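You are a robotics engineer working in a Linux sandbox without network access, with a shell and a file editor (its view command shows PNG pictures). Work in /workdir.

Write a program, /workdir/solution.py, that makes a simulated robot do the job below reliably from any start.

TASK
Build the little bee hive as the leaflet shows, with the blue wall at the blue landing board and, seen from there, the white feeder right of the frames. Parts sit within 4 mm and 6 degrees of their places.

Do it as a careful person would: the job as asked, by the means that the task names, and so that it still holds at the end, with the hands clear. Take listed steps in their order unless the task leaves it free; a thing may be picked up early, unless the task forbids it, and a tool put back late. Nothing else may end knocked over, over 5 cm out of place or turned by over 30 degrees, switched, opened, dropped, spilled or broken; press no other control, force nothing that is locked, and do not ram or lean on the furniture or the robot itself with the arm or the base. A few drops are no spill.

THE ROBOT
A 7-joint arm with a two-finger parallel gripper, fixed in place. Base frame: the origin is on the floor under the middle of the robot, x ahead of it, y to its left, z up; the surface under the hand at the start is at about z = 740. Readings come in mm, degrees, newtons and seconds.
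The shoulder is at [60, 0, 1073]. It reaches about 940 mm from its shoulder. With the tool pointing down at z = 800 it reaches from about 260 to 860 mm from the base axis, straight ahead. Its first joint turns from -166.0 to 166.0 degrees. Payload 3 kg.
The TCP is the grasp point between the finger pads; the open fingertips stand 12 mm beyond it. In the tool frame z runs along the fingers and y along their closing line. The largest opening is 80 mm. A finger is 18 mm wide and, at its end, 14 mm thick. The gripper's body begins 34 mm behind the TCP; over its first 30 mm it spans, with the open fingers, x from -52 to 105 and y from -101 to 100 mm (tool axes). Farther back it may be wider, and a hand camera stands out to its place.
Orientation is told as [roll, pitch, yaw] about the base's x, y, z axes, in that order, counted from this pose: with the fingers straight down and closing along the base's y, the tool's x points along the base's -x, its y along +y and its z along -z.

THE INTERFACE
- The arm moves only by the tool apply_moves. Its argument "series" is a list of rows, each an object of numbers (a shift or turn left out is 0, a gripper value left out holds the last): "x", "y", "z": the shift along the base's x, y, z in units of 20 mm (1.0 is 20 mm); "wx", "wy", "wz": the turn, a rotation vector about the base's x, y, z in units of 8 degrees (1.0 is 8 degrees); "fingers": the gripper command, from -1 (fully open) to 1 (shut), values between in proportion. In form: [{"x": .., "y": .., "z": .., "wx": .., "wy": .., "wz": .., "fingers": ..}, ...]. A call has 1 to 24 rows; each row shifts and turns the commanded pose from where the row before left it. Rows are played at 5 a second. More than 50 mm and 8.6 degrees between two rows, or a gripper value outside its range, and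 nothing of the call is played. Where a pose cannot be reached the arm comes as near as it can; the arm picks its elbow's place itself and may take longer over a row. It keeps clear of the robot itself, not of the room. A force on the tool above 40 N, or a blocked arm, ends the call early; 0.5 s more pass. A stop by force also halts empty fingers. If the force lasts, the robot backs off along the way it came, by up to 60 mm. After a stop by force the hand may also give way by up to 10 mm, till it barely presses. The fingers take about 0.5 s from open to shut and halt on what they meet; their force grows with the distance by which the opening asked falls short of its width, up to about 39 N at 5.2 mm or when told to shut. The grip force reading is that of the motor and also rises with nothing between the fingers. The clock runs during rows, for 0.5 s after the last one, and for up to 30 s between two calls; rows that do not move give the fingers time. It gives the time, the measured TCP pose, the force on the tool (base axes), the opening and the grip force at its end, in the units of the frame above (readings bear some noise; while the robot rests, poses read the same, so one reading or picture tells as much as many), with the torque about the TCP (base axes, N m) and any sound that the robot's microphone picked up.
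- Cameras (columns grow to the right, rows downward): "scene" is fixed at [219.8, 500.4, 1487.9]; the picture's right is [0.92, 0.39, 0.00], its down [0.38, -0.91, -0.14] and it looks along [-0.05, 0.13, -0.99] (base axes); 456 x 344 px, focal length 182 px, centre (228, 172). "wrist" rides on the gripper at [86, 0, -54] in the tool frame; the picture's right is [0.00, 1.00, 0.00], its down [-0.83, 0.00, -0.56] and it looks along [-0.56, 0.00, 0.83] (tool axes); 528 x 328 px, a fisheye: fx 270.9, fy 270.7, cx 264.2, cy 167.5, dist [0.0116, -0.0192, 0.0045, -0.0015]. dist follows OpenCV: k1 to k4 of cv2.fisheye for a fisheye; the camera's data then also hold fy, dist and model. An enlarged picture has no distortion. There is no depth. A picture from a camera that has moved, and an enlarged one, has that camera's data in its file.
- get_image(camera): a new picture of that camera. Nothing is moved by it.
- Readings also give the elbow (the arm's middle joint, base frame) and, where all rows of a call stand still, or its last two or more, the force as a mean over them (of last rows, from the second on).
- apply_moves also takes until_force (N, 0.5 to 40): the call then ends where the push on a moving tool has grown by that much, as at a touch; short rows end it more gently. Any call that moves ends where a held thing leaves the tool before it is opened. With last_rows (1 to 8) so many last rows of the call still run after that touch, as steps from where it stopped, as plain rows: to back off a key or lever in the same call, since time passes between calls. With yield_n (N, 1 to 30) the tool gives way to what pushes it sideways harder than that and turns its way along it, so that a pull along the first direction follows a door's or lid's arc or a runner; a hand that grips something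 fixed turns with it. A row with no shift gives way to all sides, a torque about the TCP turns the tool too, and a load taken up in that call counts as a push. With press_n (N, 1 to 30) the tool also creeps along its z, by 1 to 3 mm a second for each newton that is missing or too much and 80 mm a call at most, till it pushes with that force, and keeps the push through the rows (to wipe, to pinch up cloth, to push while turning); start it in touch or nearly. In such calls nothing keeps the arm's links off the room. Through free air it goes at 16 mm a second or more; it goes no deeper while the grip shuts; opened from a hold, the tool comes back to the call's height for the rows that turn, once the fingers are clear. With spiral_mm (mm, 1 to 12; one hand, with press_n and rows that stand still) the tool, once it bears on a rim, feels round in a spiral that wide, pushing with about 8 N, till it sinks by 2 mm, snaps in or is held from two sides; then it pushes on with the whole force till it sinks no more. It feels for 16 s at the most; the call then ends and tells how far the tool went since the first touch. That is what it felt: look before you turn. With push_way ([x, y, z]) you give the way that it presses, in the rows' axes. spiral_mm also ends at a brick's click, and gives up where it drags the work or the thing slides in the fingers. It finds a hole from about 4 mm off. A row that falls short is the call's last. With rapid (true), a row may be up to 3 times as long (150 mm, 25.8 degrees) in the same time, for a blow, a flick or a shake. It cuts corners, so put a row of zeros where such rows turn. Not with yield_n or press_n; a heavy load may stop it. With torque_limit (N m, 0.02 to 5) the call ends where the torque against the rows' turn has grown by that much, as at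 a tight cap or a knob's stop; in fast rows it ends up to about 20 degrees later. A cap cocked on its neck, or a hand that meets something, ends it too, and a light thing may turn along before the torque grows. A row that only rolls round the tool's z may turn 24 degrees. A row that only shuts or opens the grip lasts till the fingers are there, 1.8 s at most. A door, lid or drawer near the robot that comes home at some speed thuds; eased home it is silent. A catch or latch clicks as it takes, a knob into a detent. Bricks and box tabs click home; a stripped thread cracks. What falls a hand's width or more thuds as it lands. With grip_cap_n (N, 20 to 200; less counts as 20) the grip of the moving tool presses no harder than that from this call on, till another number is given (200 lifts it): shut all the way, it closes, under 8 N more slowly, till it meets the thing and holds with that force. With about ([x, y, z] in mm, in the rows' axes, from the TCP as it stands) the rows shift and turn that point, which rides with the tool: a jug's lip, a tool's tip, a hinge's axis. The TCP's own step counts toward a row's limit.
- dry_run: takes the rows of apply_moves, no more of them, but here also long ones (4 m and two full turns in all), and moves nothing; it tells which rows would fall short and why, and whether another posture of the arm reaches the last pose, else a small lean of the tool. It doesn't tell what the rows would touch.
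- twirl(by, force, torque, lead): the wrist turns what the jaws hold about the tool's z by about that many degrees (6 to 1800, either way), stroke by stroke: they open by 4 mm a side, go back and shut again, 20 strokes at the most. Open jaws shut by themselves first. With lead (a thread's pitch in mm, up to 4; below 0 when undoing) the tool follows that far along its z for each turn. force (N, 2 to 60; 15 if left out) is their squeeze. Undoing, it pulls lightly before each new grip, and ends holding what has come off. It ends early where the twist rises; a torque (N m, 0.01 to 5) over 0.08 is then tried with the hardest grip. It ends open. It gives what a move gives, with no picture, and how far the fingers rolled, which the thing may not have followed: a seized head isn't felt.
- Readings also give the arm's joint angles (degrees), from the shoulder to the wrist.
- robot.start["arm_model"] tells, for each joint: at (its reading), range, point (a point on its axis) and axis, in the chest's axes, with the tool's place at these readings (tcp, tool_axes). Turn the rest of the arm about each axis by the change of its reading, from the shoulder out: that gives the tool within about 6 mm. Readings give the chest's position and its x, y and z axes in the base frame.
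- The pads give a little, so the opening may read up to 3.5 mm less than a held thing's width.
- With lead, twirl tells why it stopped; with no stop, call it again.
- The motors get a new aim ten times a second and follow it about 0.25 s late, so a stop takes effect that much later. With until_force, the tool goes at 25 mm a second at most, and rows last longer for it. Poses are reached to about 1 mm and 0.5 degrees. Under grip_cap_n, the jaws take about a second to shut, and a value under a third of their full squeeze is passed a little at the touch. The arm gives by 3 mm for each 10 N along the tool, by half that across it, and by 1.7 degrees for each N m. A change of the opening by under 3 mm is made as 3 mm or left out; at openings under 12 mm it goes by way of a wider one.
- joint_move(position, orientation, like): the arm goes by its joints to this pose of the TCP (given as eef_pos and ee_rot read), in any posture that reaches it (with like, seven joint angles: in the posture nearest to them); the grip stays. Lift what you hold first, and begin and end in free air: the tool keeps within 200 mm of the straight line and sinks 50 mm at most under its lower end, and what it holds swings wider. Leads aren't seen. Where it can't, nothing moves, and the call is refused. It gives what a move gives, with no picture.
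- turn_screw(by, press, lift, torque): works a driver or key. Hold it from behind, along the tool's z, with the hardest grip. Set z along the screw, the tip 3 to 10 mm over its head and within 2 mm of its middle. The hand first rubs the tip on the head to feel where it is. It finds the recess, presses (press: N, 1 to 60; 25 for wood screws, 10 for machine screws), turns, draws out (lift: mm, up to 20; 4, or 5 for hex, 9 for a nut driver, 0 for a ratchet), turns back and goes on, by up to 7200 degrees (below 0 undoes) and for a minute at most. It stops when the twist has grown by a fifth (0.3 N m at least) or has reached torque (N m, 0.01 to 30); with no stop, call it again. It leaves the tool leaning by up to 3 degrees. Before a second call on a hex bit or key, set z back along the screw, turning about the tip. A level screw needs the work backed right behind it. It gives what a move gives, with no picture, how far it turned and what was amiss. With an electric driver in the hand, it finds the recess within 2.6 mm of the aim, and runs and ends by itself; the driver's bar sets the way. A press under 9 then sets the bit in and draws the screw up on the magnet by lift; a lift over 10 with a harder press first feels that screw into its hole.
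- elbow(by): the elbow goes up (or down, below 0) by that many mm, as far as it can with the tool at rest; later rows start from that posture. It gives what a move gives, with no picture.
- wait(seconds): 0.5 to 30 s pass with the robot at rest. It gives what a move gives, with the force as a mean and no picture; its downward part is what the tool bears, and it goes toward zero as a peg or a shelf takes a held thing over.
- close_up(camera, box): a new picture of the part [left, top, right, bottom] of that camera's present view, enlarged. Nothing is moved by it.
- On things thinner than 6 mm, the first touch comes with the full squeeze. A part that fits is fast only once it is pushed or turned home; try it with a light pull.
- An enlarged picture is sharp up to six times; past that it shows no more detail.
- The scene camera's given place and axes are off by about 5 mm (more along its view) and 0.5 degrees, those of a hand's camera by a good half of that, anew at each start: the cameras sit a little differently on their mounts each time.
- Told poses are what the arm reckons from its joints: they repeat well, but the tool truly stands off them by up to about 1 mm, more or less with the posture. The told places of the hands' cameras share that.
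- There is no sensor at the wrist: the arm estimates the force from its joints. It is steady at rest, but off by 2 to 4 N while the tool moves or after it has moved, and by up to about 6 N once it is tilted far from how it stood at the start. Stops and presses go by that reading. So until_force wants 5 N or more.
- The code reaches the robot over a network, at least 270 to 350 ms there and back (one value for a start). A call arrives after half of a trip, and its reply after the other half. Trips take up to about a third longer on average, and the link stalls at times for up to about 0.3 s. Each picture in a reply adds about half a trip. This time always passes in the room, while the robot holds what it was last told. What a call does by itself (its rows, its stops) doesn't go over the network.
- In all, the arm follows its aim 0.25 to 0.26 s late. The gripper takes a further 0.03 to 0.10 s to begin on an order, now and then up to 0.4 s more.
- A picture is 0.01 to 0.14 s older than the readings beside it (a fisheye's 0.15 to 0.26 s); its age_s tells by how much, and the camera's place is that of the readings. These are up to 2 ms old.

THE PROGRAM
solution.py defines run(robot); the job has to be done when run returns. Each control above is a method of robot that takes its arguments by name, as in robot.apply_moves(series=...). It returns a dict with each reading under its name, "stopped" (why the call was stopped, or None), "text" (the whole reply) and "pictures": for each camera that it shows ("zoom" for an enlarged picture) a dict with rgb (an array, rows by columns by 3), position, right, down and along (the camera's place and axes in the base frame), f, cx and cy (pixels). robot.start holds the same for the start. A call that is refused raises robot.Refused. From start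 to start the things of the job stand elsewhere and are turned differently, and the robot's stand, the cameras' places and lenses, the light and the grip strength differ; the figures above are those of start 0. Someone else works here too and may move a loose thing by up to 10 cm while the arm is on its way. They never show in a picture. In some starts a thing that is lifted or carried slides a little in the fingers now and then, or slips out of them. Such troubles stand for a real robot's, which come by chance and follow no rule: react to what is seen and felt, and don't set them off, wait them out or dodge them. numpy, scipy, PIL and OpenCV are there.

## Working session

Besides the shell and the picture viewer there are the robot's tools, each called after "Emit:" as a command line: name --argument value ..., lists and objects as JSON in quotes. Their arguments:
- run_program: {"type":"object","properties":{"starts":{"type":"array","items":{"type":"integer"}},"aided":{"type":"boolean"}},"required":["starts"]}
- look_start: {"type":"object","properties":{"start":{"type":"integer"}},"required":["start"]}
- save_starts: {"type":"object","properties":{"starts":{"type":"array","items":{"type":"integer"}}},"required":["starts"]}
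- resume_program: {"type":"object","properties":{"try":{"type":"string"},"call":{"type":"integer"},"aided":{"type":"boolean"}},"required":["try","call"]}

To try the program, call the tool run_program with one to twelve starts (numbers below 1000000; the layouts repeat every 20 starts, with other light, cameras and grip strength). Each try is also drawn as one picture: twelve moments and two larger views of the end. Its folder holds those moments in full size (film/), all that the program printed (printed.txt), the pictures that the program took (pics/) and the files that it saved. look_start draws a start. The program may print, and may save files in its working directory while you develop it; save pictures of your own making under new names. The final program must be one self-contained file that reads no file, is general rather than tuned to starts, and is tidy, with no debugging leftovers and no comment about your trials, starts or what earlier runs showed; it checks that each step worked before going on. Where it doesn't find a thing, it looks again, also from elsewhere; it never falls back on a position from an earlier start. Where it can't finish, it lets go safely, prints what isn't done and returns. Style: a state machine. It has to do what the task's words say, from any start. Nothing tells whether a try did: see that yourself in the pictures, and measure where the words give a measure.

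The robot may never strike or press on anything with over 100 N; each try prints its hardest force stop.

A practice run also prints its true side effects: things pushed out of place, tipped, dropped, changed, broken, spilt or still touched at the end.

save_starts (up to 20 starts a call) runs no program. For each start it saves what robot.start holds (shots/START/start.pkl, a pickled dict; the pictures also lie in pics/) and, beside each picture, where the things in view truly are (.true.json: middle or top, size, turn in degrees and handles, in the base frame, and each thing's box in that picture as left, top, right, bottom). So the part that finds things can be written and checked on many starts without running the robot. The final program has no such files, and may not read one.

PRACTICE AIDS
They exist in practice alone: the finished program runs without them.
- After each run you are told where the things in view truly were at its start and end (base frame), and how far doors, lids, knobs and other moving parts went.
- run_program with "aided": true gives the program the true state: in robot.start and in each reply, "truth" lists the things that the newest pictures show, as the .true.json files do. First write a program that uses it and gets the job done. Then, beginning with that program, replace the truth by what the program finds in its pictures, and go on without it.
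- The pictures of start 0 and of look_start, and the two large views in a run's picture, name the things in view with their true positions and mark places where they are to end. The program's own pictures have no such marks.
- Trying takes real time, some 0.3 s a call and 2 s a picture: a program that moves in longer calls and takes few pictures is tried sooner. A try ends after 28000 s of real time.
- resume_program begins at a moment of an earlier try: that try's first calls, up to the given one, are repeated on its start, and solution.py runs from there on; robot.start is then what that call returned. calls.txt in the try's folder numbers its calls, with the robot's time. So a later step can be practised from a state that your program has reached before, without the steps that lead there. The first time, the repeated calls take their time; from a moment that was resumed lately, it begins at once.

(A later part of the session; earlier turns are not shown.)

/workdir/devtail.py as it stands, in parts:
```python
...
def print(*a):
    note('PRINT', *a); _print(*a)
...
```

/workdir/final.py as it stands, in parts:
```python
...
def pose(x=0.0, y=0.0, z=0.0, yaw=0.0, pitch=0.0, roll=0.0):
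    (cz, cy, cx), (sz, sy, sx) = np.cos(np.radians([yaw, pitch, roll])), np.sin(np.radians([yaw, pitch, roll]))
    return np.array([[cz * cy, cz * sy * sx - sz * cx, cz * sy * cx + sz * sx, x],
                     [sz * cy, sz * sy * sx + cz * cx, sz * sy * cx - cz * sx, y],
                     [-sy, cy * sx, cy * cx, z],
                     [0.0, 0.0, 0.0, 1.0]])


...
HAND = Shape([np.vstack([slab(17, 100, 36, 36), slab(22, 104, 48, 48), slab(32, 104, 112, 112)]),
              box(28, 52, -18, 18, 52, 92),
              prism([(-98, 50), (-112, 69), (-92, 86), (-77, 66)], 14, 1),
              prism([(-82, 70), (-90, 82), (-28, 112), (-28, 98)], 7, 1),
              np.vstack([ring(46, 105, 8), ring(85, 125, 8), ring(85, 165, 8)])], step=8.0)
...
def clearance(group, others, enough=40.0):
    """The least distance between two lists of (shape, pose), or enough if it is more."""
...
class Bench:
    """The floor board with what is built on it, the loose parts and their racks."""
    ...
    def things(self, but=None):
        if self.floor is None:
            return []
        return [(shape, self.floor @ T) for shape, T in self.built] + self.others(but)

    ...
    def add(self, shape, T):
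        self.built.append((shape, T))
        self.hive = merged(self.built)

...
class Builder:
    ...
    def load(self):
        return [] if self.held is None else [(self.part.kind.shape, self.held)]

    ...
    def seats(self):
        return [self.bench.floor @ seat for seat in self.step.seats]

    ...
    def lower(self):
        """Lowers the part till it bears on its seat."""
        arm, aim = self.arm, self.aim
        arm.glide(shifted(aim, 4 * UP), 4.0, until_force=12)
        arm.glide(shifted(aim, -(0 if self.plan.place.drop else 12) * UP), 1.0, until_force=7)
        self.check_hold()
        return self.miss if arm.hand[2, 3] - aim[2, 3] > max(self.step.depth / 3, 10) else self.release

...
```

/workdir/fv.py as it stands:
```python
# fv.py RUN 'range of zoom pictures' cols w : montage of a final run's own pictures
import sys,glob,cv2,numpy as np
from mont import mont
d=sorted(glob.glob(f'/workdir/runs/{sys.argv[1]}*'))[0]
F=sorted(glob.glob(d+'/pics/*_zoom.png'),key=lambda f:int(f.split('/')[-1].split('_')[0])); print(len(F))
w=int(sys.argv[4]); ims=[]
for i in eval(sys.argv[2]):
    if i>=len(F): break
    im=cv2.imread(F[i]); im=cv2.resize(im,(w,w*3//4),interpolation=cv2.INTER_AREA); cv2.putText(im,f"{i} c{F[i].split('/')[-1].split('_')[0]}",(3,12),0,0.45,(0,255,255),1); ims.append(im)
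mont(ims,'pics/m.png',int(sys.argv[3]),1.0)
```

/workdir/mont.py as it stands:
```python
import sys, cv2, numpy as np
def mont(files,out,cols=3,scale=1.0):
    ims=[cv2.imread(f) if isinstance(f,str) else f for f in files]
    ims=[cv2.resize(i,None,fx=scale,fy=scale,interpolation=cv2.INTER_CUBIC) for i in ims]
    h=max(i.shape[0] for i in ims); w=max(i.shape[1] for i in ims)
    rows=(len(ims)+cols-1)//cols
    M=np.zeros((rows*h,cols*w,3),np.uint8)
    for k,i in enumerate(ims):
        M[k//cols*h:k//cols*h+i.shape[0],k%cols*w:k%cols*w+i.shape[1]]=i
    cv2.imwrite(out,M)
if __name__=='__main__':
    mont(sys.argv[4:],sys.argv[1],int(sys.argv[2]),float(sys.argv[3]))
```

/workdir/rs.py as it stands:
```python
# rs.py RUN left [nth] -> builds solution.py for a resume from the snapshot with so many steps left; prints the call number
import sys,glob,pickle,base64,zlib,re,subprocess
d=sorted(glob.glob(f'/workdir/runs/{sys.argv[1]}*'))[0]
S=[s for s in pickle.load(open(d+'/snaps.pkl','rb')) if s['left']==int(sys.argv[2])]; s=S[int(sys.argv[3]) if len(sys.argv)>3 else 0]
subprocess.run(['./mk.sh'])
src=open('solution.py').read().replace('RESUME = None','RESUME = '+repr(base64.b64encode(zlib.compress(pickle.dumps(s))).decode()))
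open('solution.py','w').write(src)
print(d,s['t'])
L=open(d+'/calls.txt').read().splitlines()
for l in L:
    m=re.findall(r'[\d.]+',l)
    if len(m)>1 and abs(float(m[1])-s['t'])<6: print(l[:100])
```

View /workdir/pics/m.png

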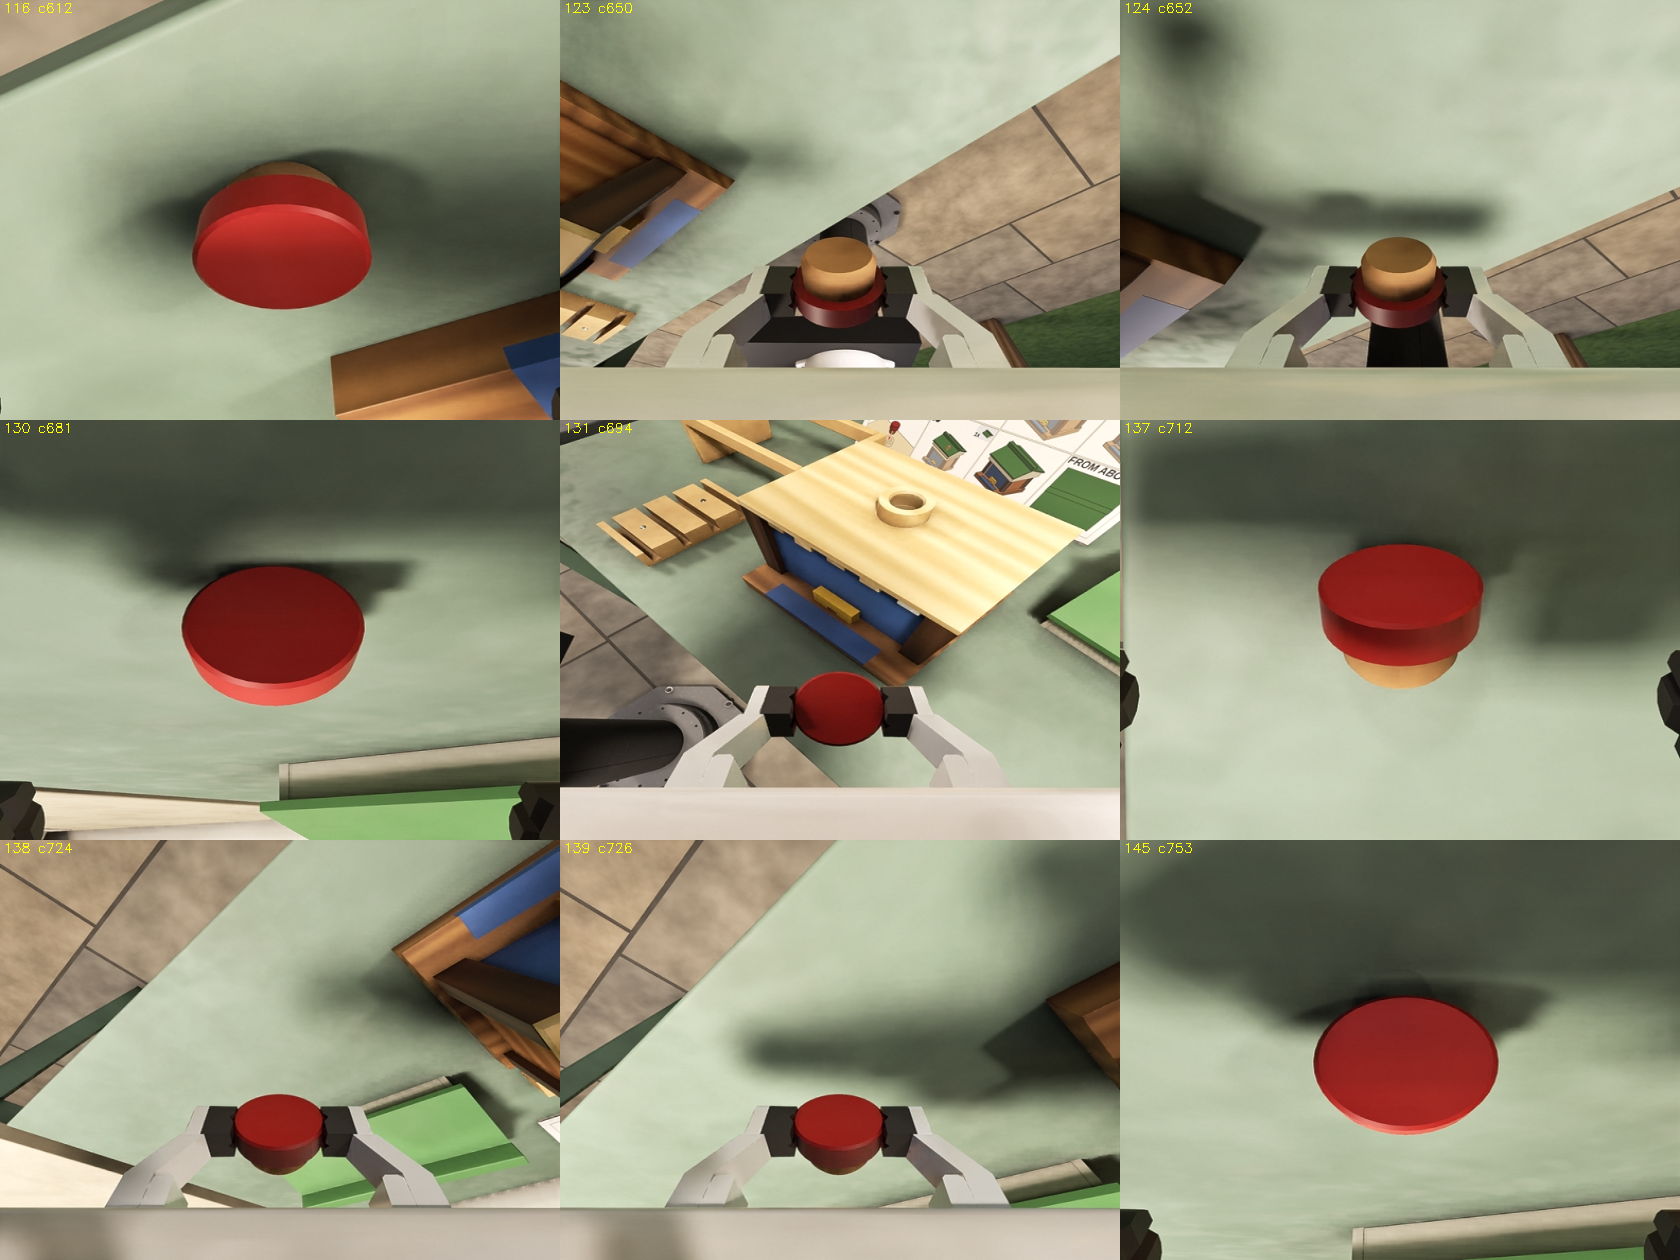

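```bash
cd /workdir && for f in runs/*/printed.txt; do grep -HE "left the tool|slipped out" $f | sed -E 's#runs/([0-9]+_start[0-9]+)/printed.txt:([a-z ]+):.*#\1 \2#'; done | grep -v "STATE" | sort | uniq -c | awk '{print}' | cut -c1-100 | head -100; ls runs | wc -l
```

```text
      1 010_start18 end wall
      1 010_start7 frame
      1 011_start13 post
      1 011_start2 frame
      1 018_start41 post
      1 019_start45 frame
      1 019_start45 notched wall
      1 019_start48 post
      1 020_start49 entrance block
      1 020_start56 frame
      1 020_start58 frame
      1 020_start59 end wall
      1 020_start59 entrance block
      1 022_start70 crown board
      1 022_start70 frame
      1 025_start61 frame
      2 025_start63 feeder
      1 025_start64 blue wall
      1 031_start111 feeder
      2 031_start114 crown board
      1 031_start115 post
      3 031_start116 entrance block
      1 033_start116 roof
      1 034_start200 crown board
      1 034_start200 end wall
      1 034_start207 frame
      1 034_start208 crown board
      1 034_start208 entrance block
      1 034_start209 frame
      1 034_start210 end wall
      1 034_start211 blue wall
      1 034_start211 frame
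      1 036_start212 post
      1 036_start213 post
      1 036_start215 crown board
      1 036_start215 end wall
      1 036_start215 frame
      1 038_start212 feeder
      2 038_start212 post
      2 039_start212 post
      1 042_start110 plug
      1 044_start225 frame
      1 044_start229 blue wall
      1 044_start229 entrance block
      1 044_start229 roof
      1 044_start235 feeder
      1 044_start236 frame
      1 054_start115 roof
      3 055_start237 plug
      1 055_start241 frame
      1 055_start242 entrance block
      1 055_start242 feeder
      1 055_start242 frame
      1 055_start244 end wall
      1 055_start246 post
168
```

```bash
cd /workdir && for s in 238 242 246; do echo == $s; cat runs/055_start$s/printed.txt; done; echo == 229; cat runs/044_start229/printed.txt; cat rs0.py; cat xs.sh; cat mk.sh; cat devtail.py
```

```text
== 238
entrance block: it has moved
entrance block: the fingers did not get hold of it
entrance block: the fingers did not get hold of it
entrance block: the fingers did not get hold of it
entrance block: the fingers did not get hold of it
entrance block: the fingers did not get hold of it
entrance block: the fingers did not get hold of it
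entrance block: the fingers did not get hold of it
roof: it sits off centre
The hive is built.
== 242
post: it has moved
entrance block: the arm was stopped: the held thing left the tool; the commanded pose is now the measured one
entrance block: the arm fell short
entrance block: the arm fell short
entrance block: the arm fell short
frame: the arm was stopped: stopped in row 6: the held thing left the tool; the commanded pose is now the measured one
feeder: the arm was stopped: the held thing left the tool; the commanded pose is now the measured one
The hive is built.
== 246
post: the arm was stopped: stopped in row 11: the held thing left the tool; the commanded pose is now the measured one
post: the hive is not where it was
end wall: it has moved
entrance block: the arm cannot reach its place
roof: it sits off centre
The hive is built.
== 229
blue wall: the arm was stopped: stopped in row 7: the held thing left the tool; the commanded pose is now the measured one
entrance block: the arm was stopped: stopped in row 4: the held thing left the tool; the commanded pose is now the measured one
entrance block: the arm cannot reach its place
entrance block: the arm cannot reach its place
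roof: the arm was stopped: stopped in row 8: the held thing left the tool; the commanded pose is now the measured one
The hive is built.
# rs0.py START [extra]: dev build that resumes after call 1 of a try on that start
import sys,pickle,base64,zlib,subprocess,numpy as np
s=pickle.load(open(f'shots/{sys.argv[1]}/start.pkl','rb'))
s={k:v for k,v in s.items() if k not in('truth',)}; w=dict(s['pictures']['wrist']); w['rgb']=np.zeros_like(w['rgb']); s['pictures']={'wrist':w}
subprocess.run(['./mk.sh'])
open('solution.py','a').write(f'''

_run = run
def run(robot):
    import base64, zlib
    class Proxy:
        start = pickle.loads(zlib.decompress(base64.b64decode({base64.b64encode(zlib.compress(pickle.dumps(s))).decode()!r})))
        def __getattr__(self, n): return getattr(robot, n)
    _run(Proxy())
'''+(sys.argv[2] if len(sys.argv)>2 else '')+'\n')
#!/bin/bash
python rs.py $1 $2; echo "SEED = $4" >> solution.py; cat $3 >> solution.py; python -c "import solution"
#!/bin/bash
cd /workdir; cat src/*.py devtail.py > solution.py; python -c "import solution" && wc -l solution.py


# ---- development wrapper
import pickle, time, traceback, os
NOTES, SHOTS, SNAPS = ['0 STATE start'], [], []
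RESUME = None
def _fmt(w):
    if isinstance(w, (str, bool, np.bool_)) or w is None: return str(w)
    try: return np.array2string(np.round(np.array(w, float), 2), separator=',', suppress_small=True, max_line_width=300).replace(' ', '')
    except Exception: return str(w)
def _dump():
    open('notes.txt', 'w').write('\n'.join(NOTES) + '\n'); pickle.dump(SHOTS, open('shots.pkl', 'wb')); pickle.dump(SNAPS, open('snaps.pkl', 'wb'))
def note(*what):
    B = BUILDER
    NOTES.append(f"{B.arm.reading['t']:.0f} " + ' '.join(_fmt(w) for w in what))
    if what[:2] == ('STATE', 'choose'):
        SNAPS.append(dict(t=B.arm.reading['t'], start=START, left=len(B.todo), floor=B.bench.floor, mount=B.arm.mount, sag=B.arm.sag, gains=B.arm.gains, opening=B.arm.opening,
                          loose=[(p.kind.name, p.T) for p in B.bench.loose], built=[T for _, T in B.bench.built],
                          homes=[(k.name, T) for k, T in B.bench.homes], ground=B.bench.ground.solids))
_shoot = Arm.shoot
def _shoot2(self, points=None):
    v = _shoot(self, points); B = BUILDER
    SHOTS.append(dict(jpg=cv2.imencode('.png', v.rgb)[1], told=v.told, f=v.f, c=v.c, hand=v.hand, gap=self.gap, mount=self.mount, sag=self.sag, gains=self.gains, note=len(NOTES),
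                      name=[n for n in NOTES if 'STATE' in n][-1].split()[-1], left=len(B.todo), floor=B.bench.floor, held=B.held, kind=B.part and B.part.kind.name,
                      part=None if B.part is None else B.part.T, loose=[(p.kind.name, p.T) for p in B.bench.loose], built=[T for _, T in B.bench.built]))
    NOTES.append(f'   shot {len(SHOTS)-1}')
    return v
Arm.shoot = _shoot2
_play = Arm.play
def _play2(self, rows, **o):
    r = _play(self, rows, **o)
    if r and ('until_force' not in o or '40' in self.reading['stopped']): note('STOP', self.reading['stopped'], str(rows[0]), str(o))
    elif r: note('stop', self.reading['stopped'][:110])
    return r
Arm.play = _play2
_print = print
def print(*a):
    note('PRINT', *a); _print(*a)
def run(robot):
    global BUILDER, START
    t = time.process_time(); now = robot.start
    if RESUME:
        import base64, zlib
        s = pickle.loads(zlib.decompress(base64.b64decode(RESUME)))
        class Proxy:
            start = s['start']
            def __getattr__(self, n): return getattr(robot, n)
        B = BUILDER = Builder(Proxy()); START = s['start']
        if 'eef_pos' not in now: now = robot.wait(seconds=0.5)
        B.arm.reading, B.arm.mount, B.arm.opening, B.bench.floor = now, s['mount'], s['opening'], s['floor']
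        B.arm.sag, B.arm.gains = s.get('sag', 0.0), s.get('gains', 1.0)
        for T in s['built'][1:]: B.bench.add(B.todo.pop(0).kind.shape, T)
        kinds = {k.name: k for k in KIT}
        B.bench.loose = [Part(kinds[n], T) for n, T in s['loose']]
        B.bench.homes = [(kinds[n], T) for n, T in s.get('homes', s['loose'])]; B.bench.racks = racks(B.bench.homes); B.bench.ground = Shape(s['ground'], step=500)
        B.find_floor = B.choose
        if 'experiment' in globals(): B.run = lambda: experiment(B)
    else:
        START = {k: v for k, v in now.items() if k != 'pictures'}; START['pictures'] = {'wrist': dict(now['pictures']['wrist'])}
        START['pictures']['wrist']['rgb'] = np.zeros_like(now['pictures']['wrist']['rgb'])
        BUILDER = Builder(robot)
    try: BUILDER.run()
    except Exception: _print(traceback.format_exc()[-1500:])
    _print(f"t={BUILDER.arm.reading['t']:.0f} cpu={time.process_time()-t:.0f} shots={len(SHOTS)}")
    _dump()
```

```bash
cd /workdir && python fv.py 055_start238 'range(62,126)' 8 240
```

```text
198
```

View /workdir/pics/m.png

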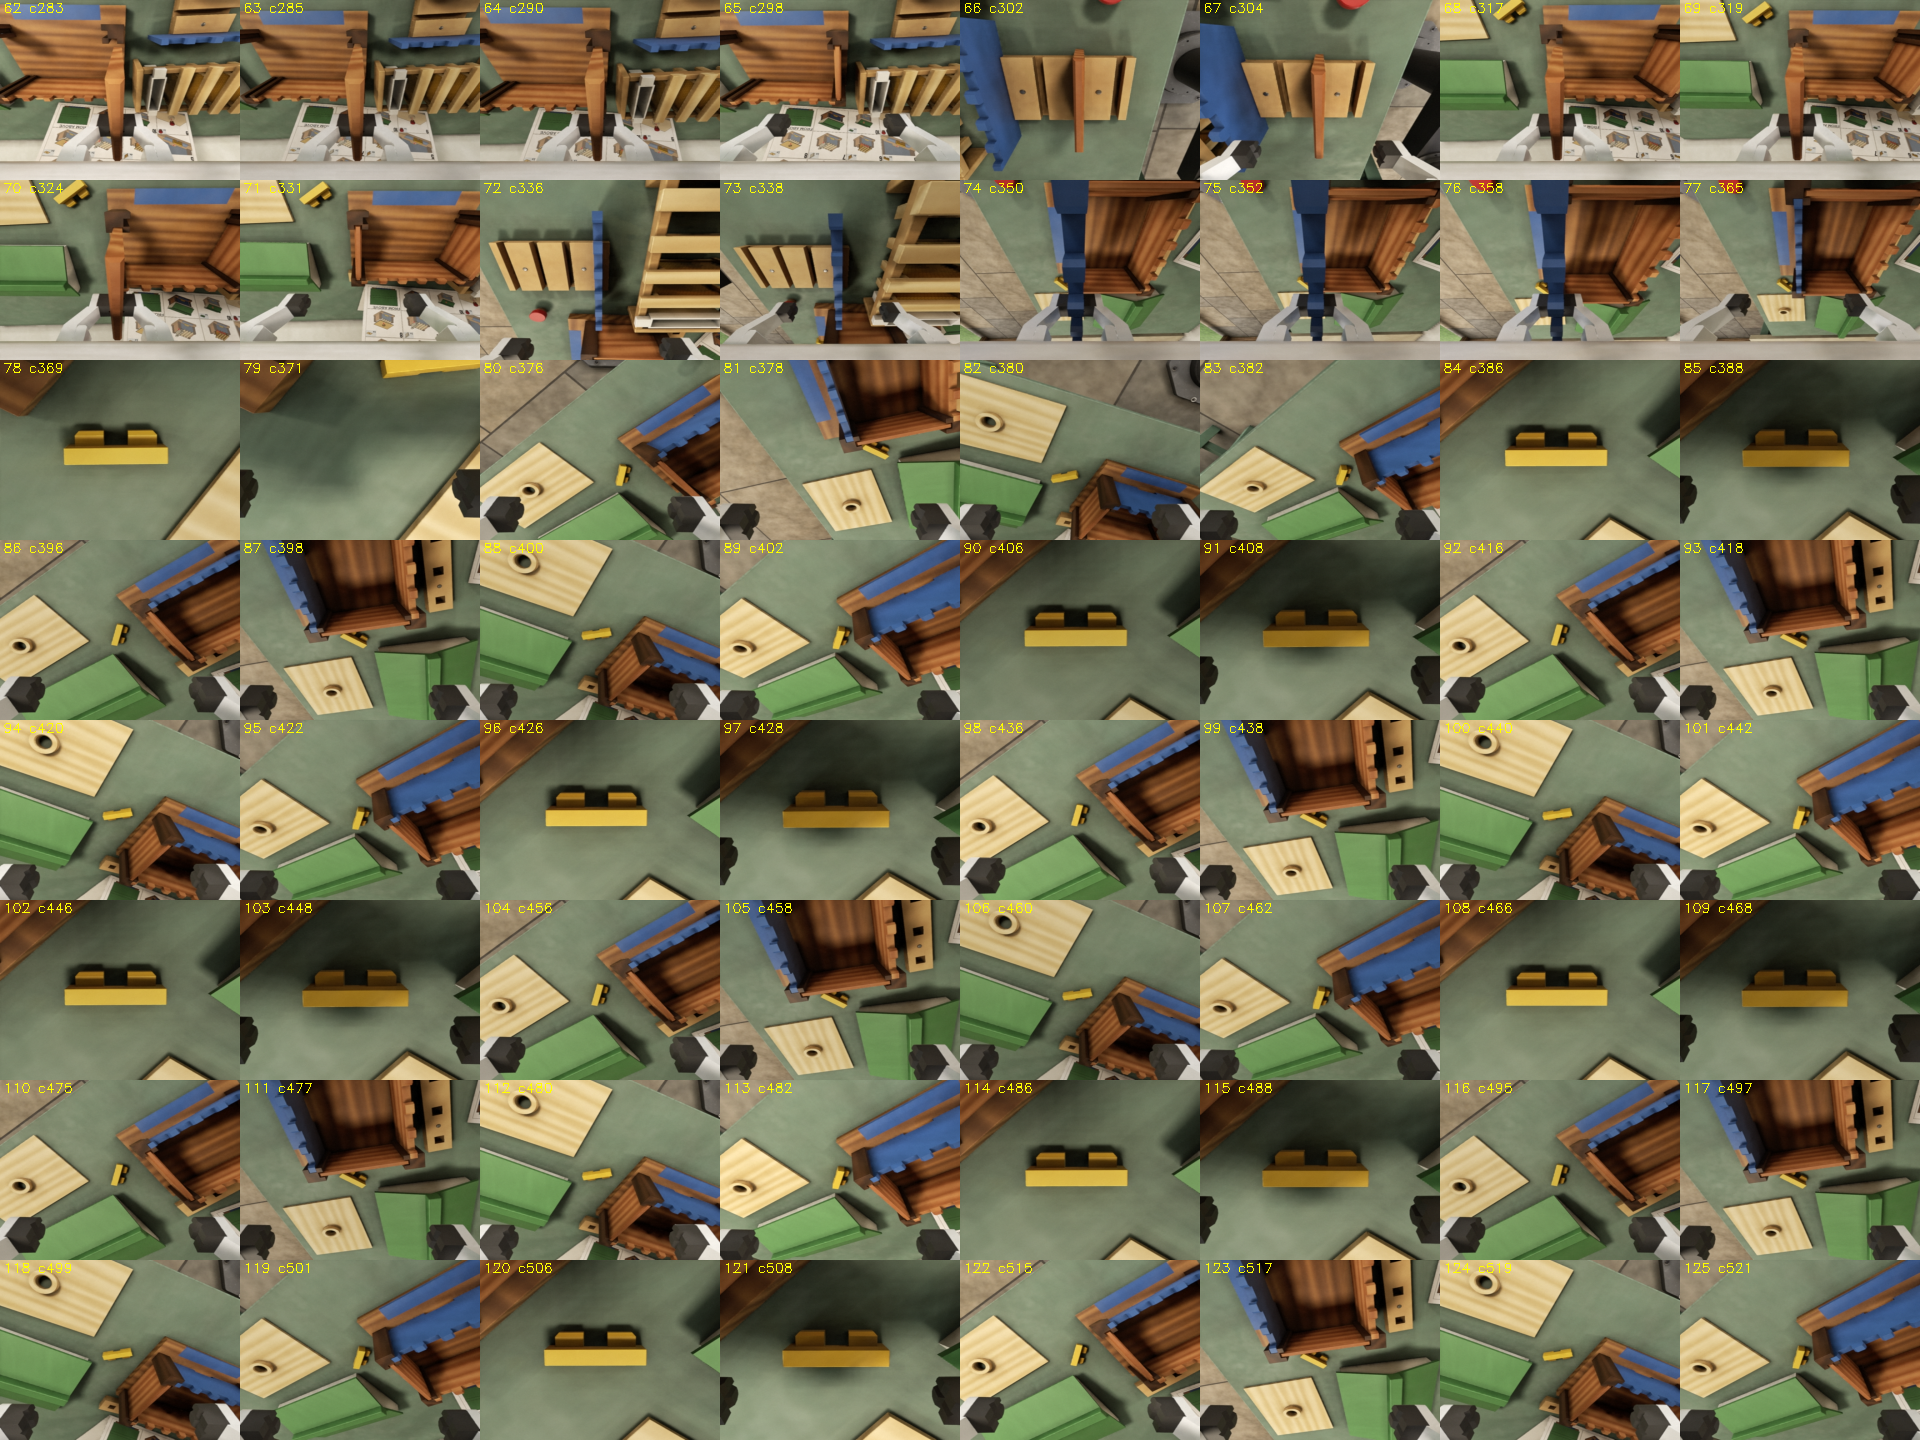

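```bash
cd /workdir && grep close_up runs/055_start238/calls.txt | sed -n '85,87p'; n=$(grep close_up runs/055_start238/calls.txt | sed -n '86p' | cut -d' ' -f1); sed -n "$((n-4)),$((n+12))p" runs/055_start238/calls.txt; cat t92.py | head -40; cat src/h_bench.py
```

```text
345 631.7 s close_up
347 634.0 s close_up
354 647.4 s close_up
343 629.9 s dry_run
344 631.3 s apply_moves
345 631.7 s close_up
346 633.6 s apply_moves
347 634.0 s close_up
348 635.5 s apply_moves
349 638.0 s apply_moves
350 639.1 s apply_moves
351 642.8 s apply_moves
352 644.1 s apply_moves
353 647.0 s joint_move
354 647.4 s close_up
355 650.3 s joint_move
356 650.7 s close_up
357 655.3 s joint_move
358 655.6 s close_up
359 658.5 s joint_move
from sv import *
s0=pickle.load(open('shots/232/start.pkl','rb')); CAM=inv(pose(*s0['eef_pos'],*s0['ee_rot'][::-1]))@View(s0['pictures']['wrist']).told
def views_of(d,which,mount=np.eye(4),sag=0,gap=80):
    F=sorted(glob.glob(d+'/pics/*_zoom.json'),key=lambda f:int(f.split('/')[-1].split('_')[0])); out=[]
    for i in which:
        p=json.load(open(F[i])); p['rgb']=cv2.imread(F[i][:-4]+'png')[:,:,::-1].copy(); v=View(p,mount,sag); v.ride(v.T@inv(CAM@mount),gap); out.append(v)
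    return out
TR={225:(354,455,-2,353,469),226:(473,445,-49,484,454),227:(559,364,-48,570,374),228:(418,-354,-93,432,-355),229:(439,-352,95,425,-353),230:(338,458,-4,339,475),231:(628,206,-45,638,217),233:(453,-438,-89,469,-440),234:(287,536,2,285,551),235:(434,-418,-93,447,-422),236:(357,532,-2,360,547)}
if __name__=='__main__':
  ims=[]
  for n,(x,y,a,rx,ry) in TR.items():
    d=f'runs/044_start{n}'; V=views_of(d,range(6)); F=pose(x,y,740,a); mount,sag,f0=calibrate(V,F)
    B=Bench(); B.floor=F
    for st in STEPS[:-1]: B.built.append((st.kind.shape,st.seats[0]))
    B.hive=merged(B.built)
    pre=views_of(d,[-5,-4,-3,-2],mount,sag,22); last=views_of(d,[-1],mount,sag)
    rel=lambda T:apply(inv(F),T[:3,3])[:2]
    seat=F@STEPS[-1].seats[0]; fl=[B.sight_hive([v]) for v in pre[-2:]]
    B.loose=[Part(ROOF_KIND,seat)]; T=refine(last,ROOF_KIND,seat,[],lift=1.5); B.loose[0].T=T; h,r=B.sight_hive(last)
    print(n,'true',apply(inv(seat),[rx,ry,0])[:2],'roof seen',apply(inv(seat),T[:3,3]),'floor0',rel(f0),'floor pre',[(rel(f),round(s,2)) for f,s in fl][-1],'last',B.shows_hive(last),rel(h),round(r,2))
    if n in(235,233,228): ims.append(draw(last[0],[(ROOF,T),(B.hive,h)],[(ROOF,T)]))
  mont(ims,'pics/m.png',3,0.9)


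# ---------------------------------------------------------------- what is known of the table

def on_table(shape, T):
    """Pose T made exact if the shape rests on the table there, or else None."""
    normals = ConvexHull(shape.corners).equations[:, :3] @ T[:3, :3].T
    axis = np.cross(normals[normals[:, 2].argmin()], -UP)
    if np.linalg.norm(axis) > 0.07 or abs(heights([(shape, T)])[0] - TABLE) > 3.5:
        return None
    U = nudged(shape, T, np.r_[0, 0, 0, np.degrees(axis[::-1])])
    return shifted(U, (TABLE - heights([(shape, U)])[0]) * UP)


class Part:
    """A part that is not built in yet. A fallen one is taken before others of its kind."""

    def __init__(self, kind, T, fallen=False):
        self.kind, self.T, self.fallen = kind, T, fallen
        self.banned = []


class Bench:
    """The floor board with what is built on it, the loose parts and their racks."""

    def __init__(self):
        self.floor = None
        self.built = [(FLOOR, np.eye(4))]
        self.hive = FLOOR
        self.loose, self.racks, self.homes = [], [], []
        self.ground = None

    def of(self, kind):
        return [part for part in self.loose if part.kind is kind]

    def others(self, but=None):
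        return [(part.kind.shape, part.T) for part in self.loose if part is not but]

    def things(self, but=None):
        if self.floor is None:
            return []
        return [(shape, self.floor @ T) for shape, T in self.built] + self.others(but)

    def skyline(self, but=None):
        return max([TABLE + RIM] + [heights([thing])[1] for thing in self.things(but)])

    def hidden(self, eye, points):
        """The share of the points that the hive hides from the eye."""
        if self.floor is None:
            return 0.0
        return self.hive.hides(apply(inv(self.floor), eye), apply(inv(self.floor), points)).mean()

    def planner(self, kinematics, but=None):
        return Planner(kinematics, self.things(but), self.racks, self.skyline(but))

    def add(self, shape, T):
        self.built.append((shape, T))
        self.hive = merged(self.built)

    def take_stock(self):
        """Notes the racks, and the ground that is known to be table as things stand on it."""
        self.homes = [(part.kind, part.T) for part in self.loose]
        self.racks = racks(self.homes)
        corners = np.vstack([apply(T, shape.corners) for shape, T in self.things()])[:, :2]
        self.ground = Shape([np.vstack([np.insert(corners, 2, z, axis=1) for z in (0, 2 * TABLE)])], step=500)

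    def sight_hive(self, views, span=0):
        """Fits the hive to pictures, searching within span if that is given. Returns the pose and its support."""
        hiding, starts = self.others(), [self.floor]
        if span:
            ticks = np.arange(-span, span + 1, 5.0)
            poses = [slid(self.floor, [0, 0, yaw]) for yaw in range(-45, 46, 3)]
            starts += sweep(views, self.hive, poses, lattice(ticks, ticks, [0]), 5.0, hiding, keep=5)
        fits = [slid(T, adjust(lambda x: [(view, self.hive, slid(T, x)) for view in views],
                               [3, 3, 1], (8, 5, 3, 2), hiding)[0]) for T in starts]
        return max(((T, support(views, self.hive, T, hiding)) for T in fits), key=lambda fit: fit[1])

    def shows_hive(self, views):
        return sum(len(view.edges(self.hive, self.floor, self.others())[0]) for view in views) > 60

    def sight_part(self, views, kind, T, but=None):
        """Fits a part near pose T to pictures. Returns the pose and the belief in it."""
        def best(starts):
            fits = [refine(views, kind, start, things, (9, 6, 4, 3, 2)) for start in starts]
            return max(((U, belief(views, kind, U, things)) for U in fits), key=lambda fit: fit[1], default=(T, 0))

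        things = self.things(but)
        near, twisted = best([T]), best(T @ pose(yaw=turn) for turn in kind.twists[1:])
        if twisted[1] > near[1] + 0.035 * (but is not None):
            near = twisted
        if near[1] > 0.72:
            return near
        ticks = np.arange(-15, 16, 1.5)
        poses = [slid(near[0], [0, 0, turn * 90 / kind.shape.radius]) for turn in range(-4, 5)]
        far = best(sweep(views, kind.shape, poses, lattice(ticks, ticks, [0]), 1.5, things, keep=4))
        return far if far[1] > near[1] + 0.1 else near

    def confirms(self, views, part, T):
        """How well the pictures confirm a known part at pose T. In a shadow its edges alone may do so."""
        things = self.things(part)
        return max(belief(views, part.kind, T, things), support(views, part.kind.shape, T, things) - 0.22)

    def seek(self, views, part, centre, span):
        """The likeliest pose of a lost part, as (belief, pose): as it was, standing elsewhere, or lying anyhow."""
        kind, things = part.kind, self.things(part)
        guesses = [part.T @ pose(yaw=turn) for turn in kind.twists]
        guesses += [T for _, T in locate(views, kind, centre, span, things, 2)]
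        fits = [refine(views, kind, T, things, (6, 4, 3, 2), 3, 3) for T in guesses]
        rated = [(belief(views, kind, T, things), T) for T in fits]
        if max(rating for rating, _ in rated) < 0.62:
            rated.append(hunt(views, kind, centre, span, things))
        rating, T = max(rated, key=lambda r: r[0])
        if kind is END_KIND and T[2, 2] < 0:
            T = T @ pose(z=WALL_HEIGHT, roll=180)
        if not kind.period:
            T = T @ pose(yaw=np.degrees(np.arctan2(-T[2, 0], T[2, 1])))
        flat = on_table(kind.shape, T)
        return rating, T if flat is None else refine(views, kind, flat, things, (3, 2))

    def review(self, views, but):
        """Fits the other loose parts anew, as far as the pictures show them."""
        for part in self.loose:
            if part is not but and any(len(view.edges(part.kind.shape, part.T)[0]) > 30 for view in views):
                T, rating = self.sight_part(views, part.kind, part.T, part)
                if rating > 0.55:
                    part.T = T

    def berths(self, part, lies):
        """Where a part may be set down, as (pose, pose at rest): in a home of its kind, or in the open."""
        def laid(place, yaw, roll, face):
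            T = pose(yaw=yaw, roll=roll) @ pose(yaw=face)
            return shifted(T, place - [*apply(T, kind.shape.centre)[:2], heights([(kind.shape, T)])[0]])

        kind = part.kind
        berths = [(home @ pose(yaw=turn),) * 2 for other, home in self.homes if other is kind
                  for turn in range(0, 360, 180 if kind.period == 180 else 90)]
        places = lattice(range(-700, 701, 30), range(-700, 701, 30), [TABLE])
        places = places[self.ground.distance(places) < -kind.shape.radius / 3]
        obstacles = self.things(part) + self.racks
        room = np.min([shape.distance(apply(inv(T), places + 5 * UP)) for shape, T in obstacles], axis=0)
        worth = (np.minimum(room - kind.shape.radius, 70) - np.abs(np.linalg.norm(places[:, :2], axis=1) - 520) / 8
                 - np.linalg.norm(places - part.T[:3, 3], axis=1) / 20 + np.minimum(-self.ground.distance(places), 40))
        spread = list(apply(self.floor, lattice((0, -35), (-50, -20, MIDDLE), [BOARD]))) * (kind is POST_KIND)
        for k in np.argsort(-worth):
            if room[k] > kind.shape.radius and all(np.linalg.norm(places[k] - place) > 70 for place in spread):
                spread.append(places[k])
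        return berths + [(laid(place, yaw, lie, face), laid(place, yaw, lie // 90 * 90, face)) for lie, place, yaw, face
                         in itertools.product(lies, spread[:6], range(0, 360, 45), kind.twists)]
```

```bash
cd /workdir && cat > solution.py <<'E'
import cv2
def run(robot):
    print(robot.start["text"][:900])
    r = robot.wait(seconds=1.0); print(r["eef_pos"], r["ft_force"], r["torque"])
    for i in range(6):
        r = robot.apply_moves(series=[{"z": 0.1}, {"x": 0}, {"x": 0}]); print(r["eef_pos"], r["ft_force"], r["torque"])
    robot.get_image(camera="wrist"); robot.get_image(camera="scene")
E
```

```text
(no output)
```

Emit:
resume_program --try "055_start238" --call 349

```text
start 238: the program ran to its end; ended at 650 s after 9 calls; force stops 0; side effects: none; picture: runs/058_start238/film.png
truly, at the start (base frame, mm): hive floor board middle [330.0, 551.0, 752.0], turned -3.0 degrees; corner post middle [260.0, 693.0, 807.0], turned 0.0 degrees; corner post middle [320.0, 693.0, 807.0], turned 90.0 degrees; corner post middle [380.0, 693.0, 807.0], turned 0.0 degrees; corner post middle [440.0, 693.0, 807.0], turned 90.0 degrees; end wall middle [70.0, 384.0, 798.0], turned 0.0 degrees; end wall middle [70.0, 430.0, 798.0], turned 0.0 degrees; notched wall middle [70.0, 476.0, 798.0], turned 0.0 degrees; entrance wall middle [70.0, 522.0, 798.0], turned 0.0 degrees; comb frame middle [-34.0, 653.0, 796.0], turned 0.0 degrees; comb frame middle [13.0, 653.0, 796.0], turned 0.0 degrees; comb frame middle [60.0, 653.0, 796.0], turned 0.0 degrees; comb frame middle [107.0, 653.0, 796.0], turned 0.0 degrees; syrup feeder middle [154.0, 653.0, 798.0], turned 0.0 degrees; entrance block middle [498.0, 452.0, 752.0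], turned 30.0 degrees; crown board middle [676.0, 423.0, 751.0], turned 0.0 degrees
truly, at the end (base frame, mm): hive floor board middle [330.0, 551.0, 752.0], turned -3.0 degrees; corner post middle [234.0, 638.0, 807.0], turned 87.0 degrees; corner post middle [434.0, 626.0, 807.0], turned -3.0 degrees; corner post middle [427.0, 495.0, 807.0], turned -93.0 degrees; corner post middle [227.0, 506.0, 807.0], turned 177.0 degrees; end wall middle [231.0, 572.0, 816.0], turned 87.0 degrees; end wall middle [430.0, 561.0, 816.0], turned -93.0 degrees; notched wall middle [335.0, 632.0, 816.0], turned -3.0 degrees; entrance wall middle [327.0, 501.0, 816.0], turned -3.0 degrees; comb frame middle [-34.0, 653.0, 796.0], turned 0.0 degrees; comb frame middle [13.0, 653.0, 796.0], turned 0.0 degrees; comb frame middle [60.0, 653.0, 796.0], turned 0.0 degrees; comb frame middle [107.0, 653.0, 796.0], turned 0.0 degrees; syrup feeder middle [154.0, 653.0, 798.0], turned 0.0 degrees; entrance block middle [501.0, 529.0, 752.0], turned 38.0 degrees; crown board middle [676.0, 423.0, 751.0], turned 0.0 degrees
t: 638.0
eef_pos: [511.0, 517.2, 783.5]
ee_rot: [0.4, 27.1, -51.7]
ft_force: [-1.8, 0.8, 1.4]
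torque: [0.05, -0.25, -0.09]
finger_gap: 73.8
finger_force: 0.0
joint angles: [35.3, 47.7, 10.8, 94.0, 30.1, 40.3, 70.8]
elbow: [285.9, 179.0, 1226.0]
joints allow a turn about the tool's z of: [60.0, -330.0]
chest position: [0.0, -0.1, 1072.9]
chest axes: [[1.0, 0.0, 0.0], [0.0, 1.0, 0.0], [0.0, 0.0, 1.0]]
stopped in row 8: the force on the tool changed by as much as was asked; the commanded pose now lies on the row's line, as far along as the tool got
[510.0, 516.4, 783.3] [-0.1, 1.0, -0.2] [0.01, -0.07, 0.05]
[510.2, 516.7, 785.3] [0.5, 0.8, -1.6] [0.06, -0.01, 0.02]
[510.3, 516.5, 787.4] [-0.3, 1.0, -1.3] [0.04, -0.05, -0.01]
[510.2, 516.6, 789.7] [0.3, 0.6, -0.9] [0.04, 0.03, 0.05]
[510.2, 516.6, 790.8] [-0.4, 0.5, -0.5] [0.02, -0.01, 0.03]
[510.1, 516.6, 793.3] [-0.2, 0.2, -0.4] [0.07, -0.05, 0.01]
[510.1, 516.4, 795.2] [-1.3, 1.2, 0.3] [-0.09, -0.08, -0.04]
```

```bash
cd /workdir && ls runs/058_start238/pics | tail -5; cat sv.py | head -40; python - <<'E'
from sv import *
F=pose(330,551,740,-3)
B=Bench(); B.floor=F
for st in STEPS[:8]: B.add(st.kind.shape,st.seats[0])
for z in (783.3,775,770,761):
  H=pose(510,516.4,z,-51.7,27.1,0.4)
  print(z,[round(clearance([(HAND,H)],[t],60),1) for t in B.things()])
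E
```

```text
401_wrist.json
401_wrist.png
402_scene.json
402_scene.png
from tools import *
KINDS={k.name:k for k in KIT}; STEPS=leaflet_steps()
def rundir(n): return sorted(glob.glob(f'/workdir/runs/{n}*'))[0]
def load(n): return pickle.load(open(rundir(n)+'/shots.pkl','rb'))
def mkview(s):
    T=s['told']; v=View(dict(rgb=cv2.imdecode(s['jpg'],1),right=T[:3,0],down=T[:3,1],along=T[:3,2],position=T[:3,3],f=s['f'],cx=s['c'][0]+PIXEL_CENTRE,cy=s['c'][1]+PIXEL_CENTRE),s['mount'],s.get('sag',0.0),s.get('gains',1.0)); v.ride(s['hand'],s['gap']); return v
def kind_of(s): return KINDS[s['kind']] if s.get('kind') else STEPS[len(STEPS)-s['left']].kind
def hive_of(s): return [(sh,s['floor']@T) for sh,T in zip([FLOOR]+[t.kind.shape for t in STEPS],s['built'])]
def show(s,i='',over=True,k=1):
    v=mkview(s); items=[]
    if over and s['floor'] is not None:
        items=hive_of(s)
        if s['held'] is not None: items.append((kind_of(s).shape,v.hand@s['held']))
        elif s['part'] is not None: items.append((kind_of(s).shape,s['part']))
    im=draw(v,items,items,k); cv2.putText(im,f"{i} {s['name']} {kind_of(s).name}",(4,14),0,0.5,(0,255,255),1); return im
if __name__=='__main__':
    S=load(sys.argv[1]); idx=eval(sys.argv[2]); cols=int(sys.argv[3]); sc=float(sys.argv[4]); over=len(sys.argv)<6
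    mont([show(S[i],i,over) for i in idx if i<len(S)],'pics/m.png',cols,sc)
783.3 [np.float64(43.0), 60, np.float64(34.1), np.float64(13.0), 60, np.float64(48.4), 60, np.float64(17.1), np.float64(26.8)]
775 [np.float64(34.7), 60, np.float64(34.1), np.float64(13.0), 60, np.float64(48.4), 60, np.float64(16.9), np.float64(26.8)]
770 [np.float64(29.7), 60, np.float64(34.1), np.float64(13.0), 60, np.float64(48.4), 60, np.float64(16.1), np.float64(26.8)]
761 [np.float64(20.7), 60, np.float64(34.1), np.float64(13.0), 60, np.float64(48.4), 60, np.float64(15.8), np.float64(26.8)]
```

View /workdir/runs/058_start238/film.png

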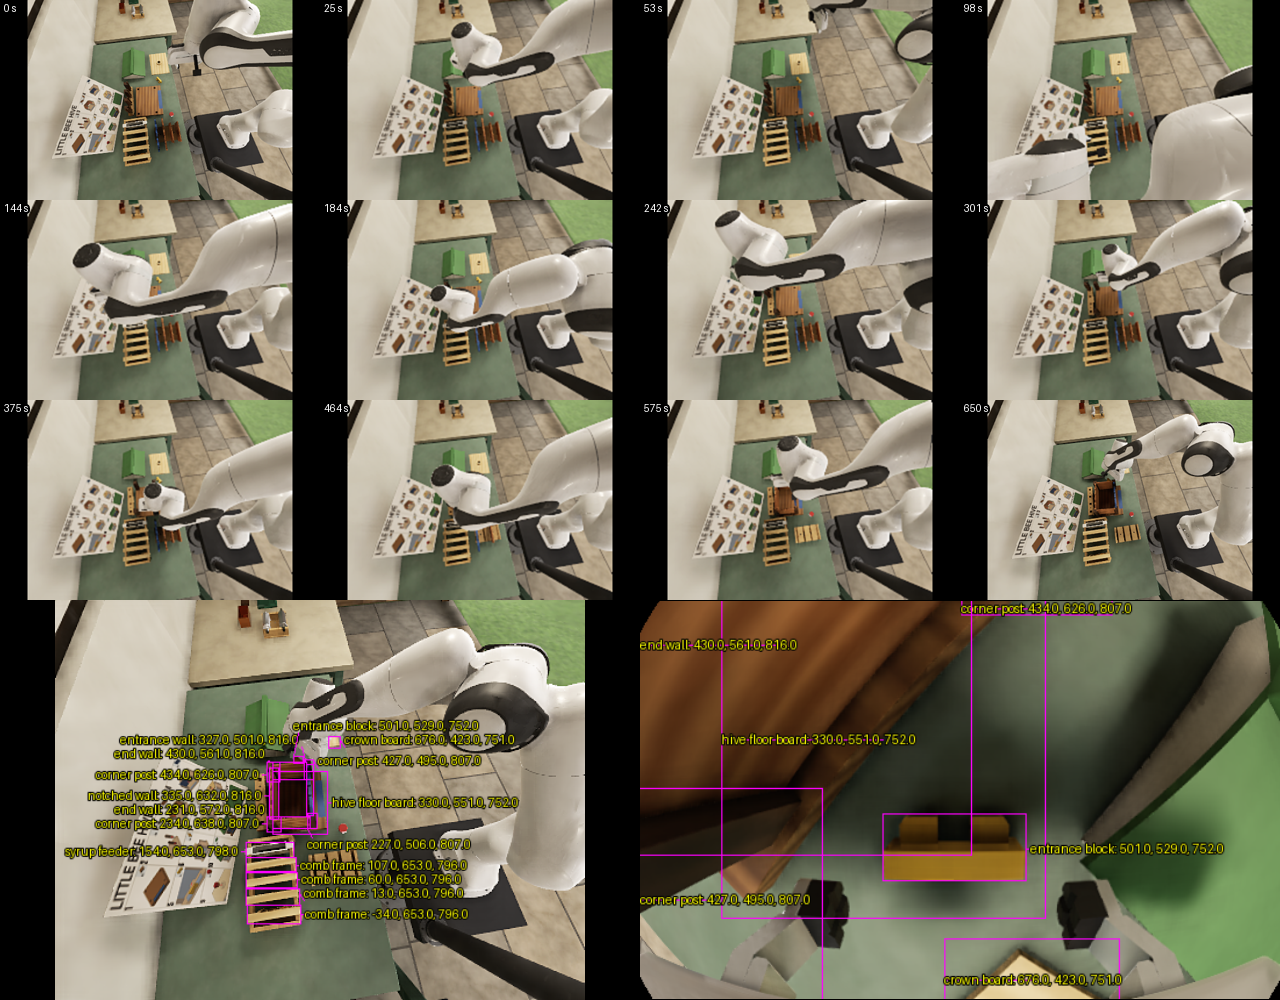

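Emit:
save_starts --starts '[238]'

```text
shots/238: start.pkl, pics/000_scene.true.json, pics/000_wrist.true.json
```

```bash
cd /workdir && grep -l -i roof shots/*/pics/*.true.json | awk -F/ '{print $2}' | sort -un | tr '\n' ' '; python - <<'E'
import json,glob
for n in (238,18,1018,1038,1058):
  for f in glob.glob(f'shots/{n}/pics/*scene.true.json'):
    for t in json.load(open(f)):
        if 'roof' in str(t).lower(): print(n,t)
E
```

```text
(no output)
```

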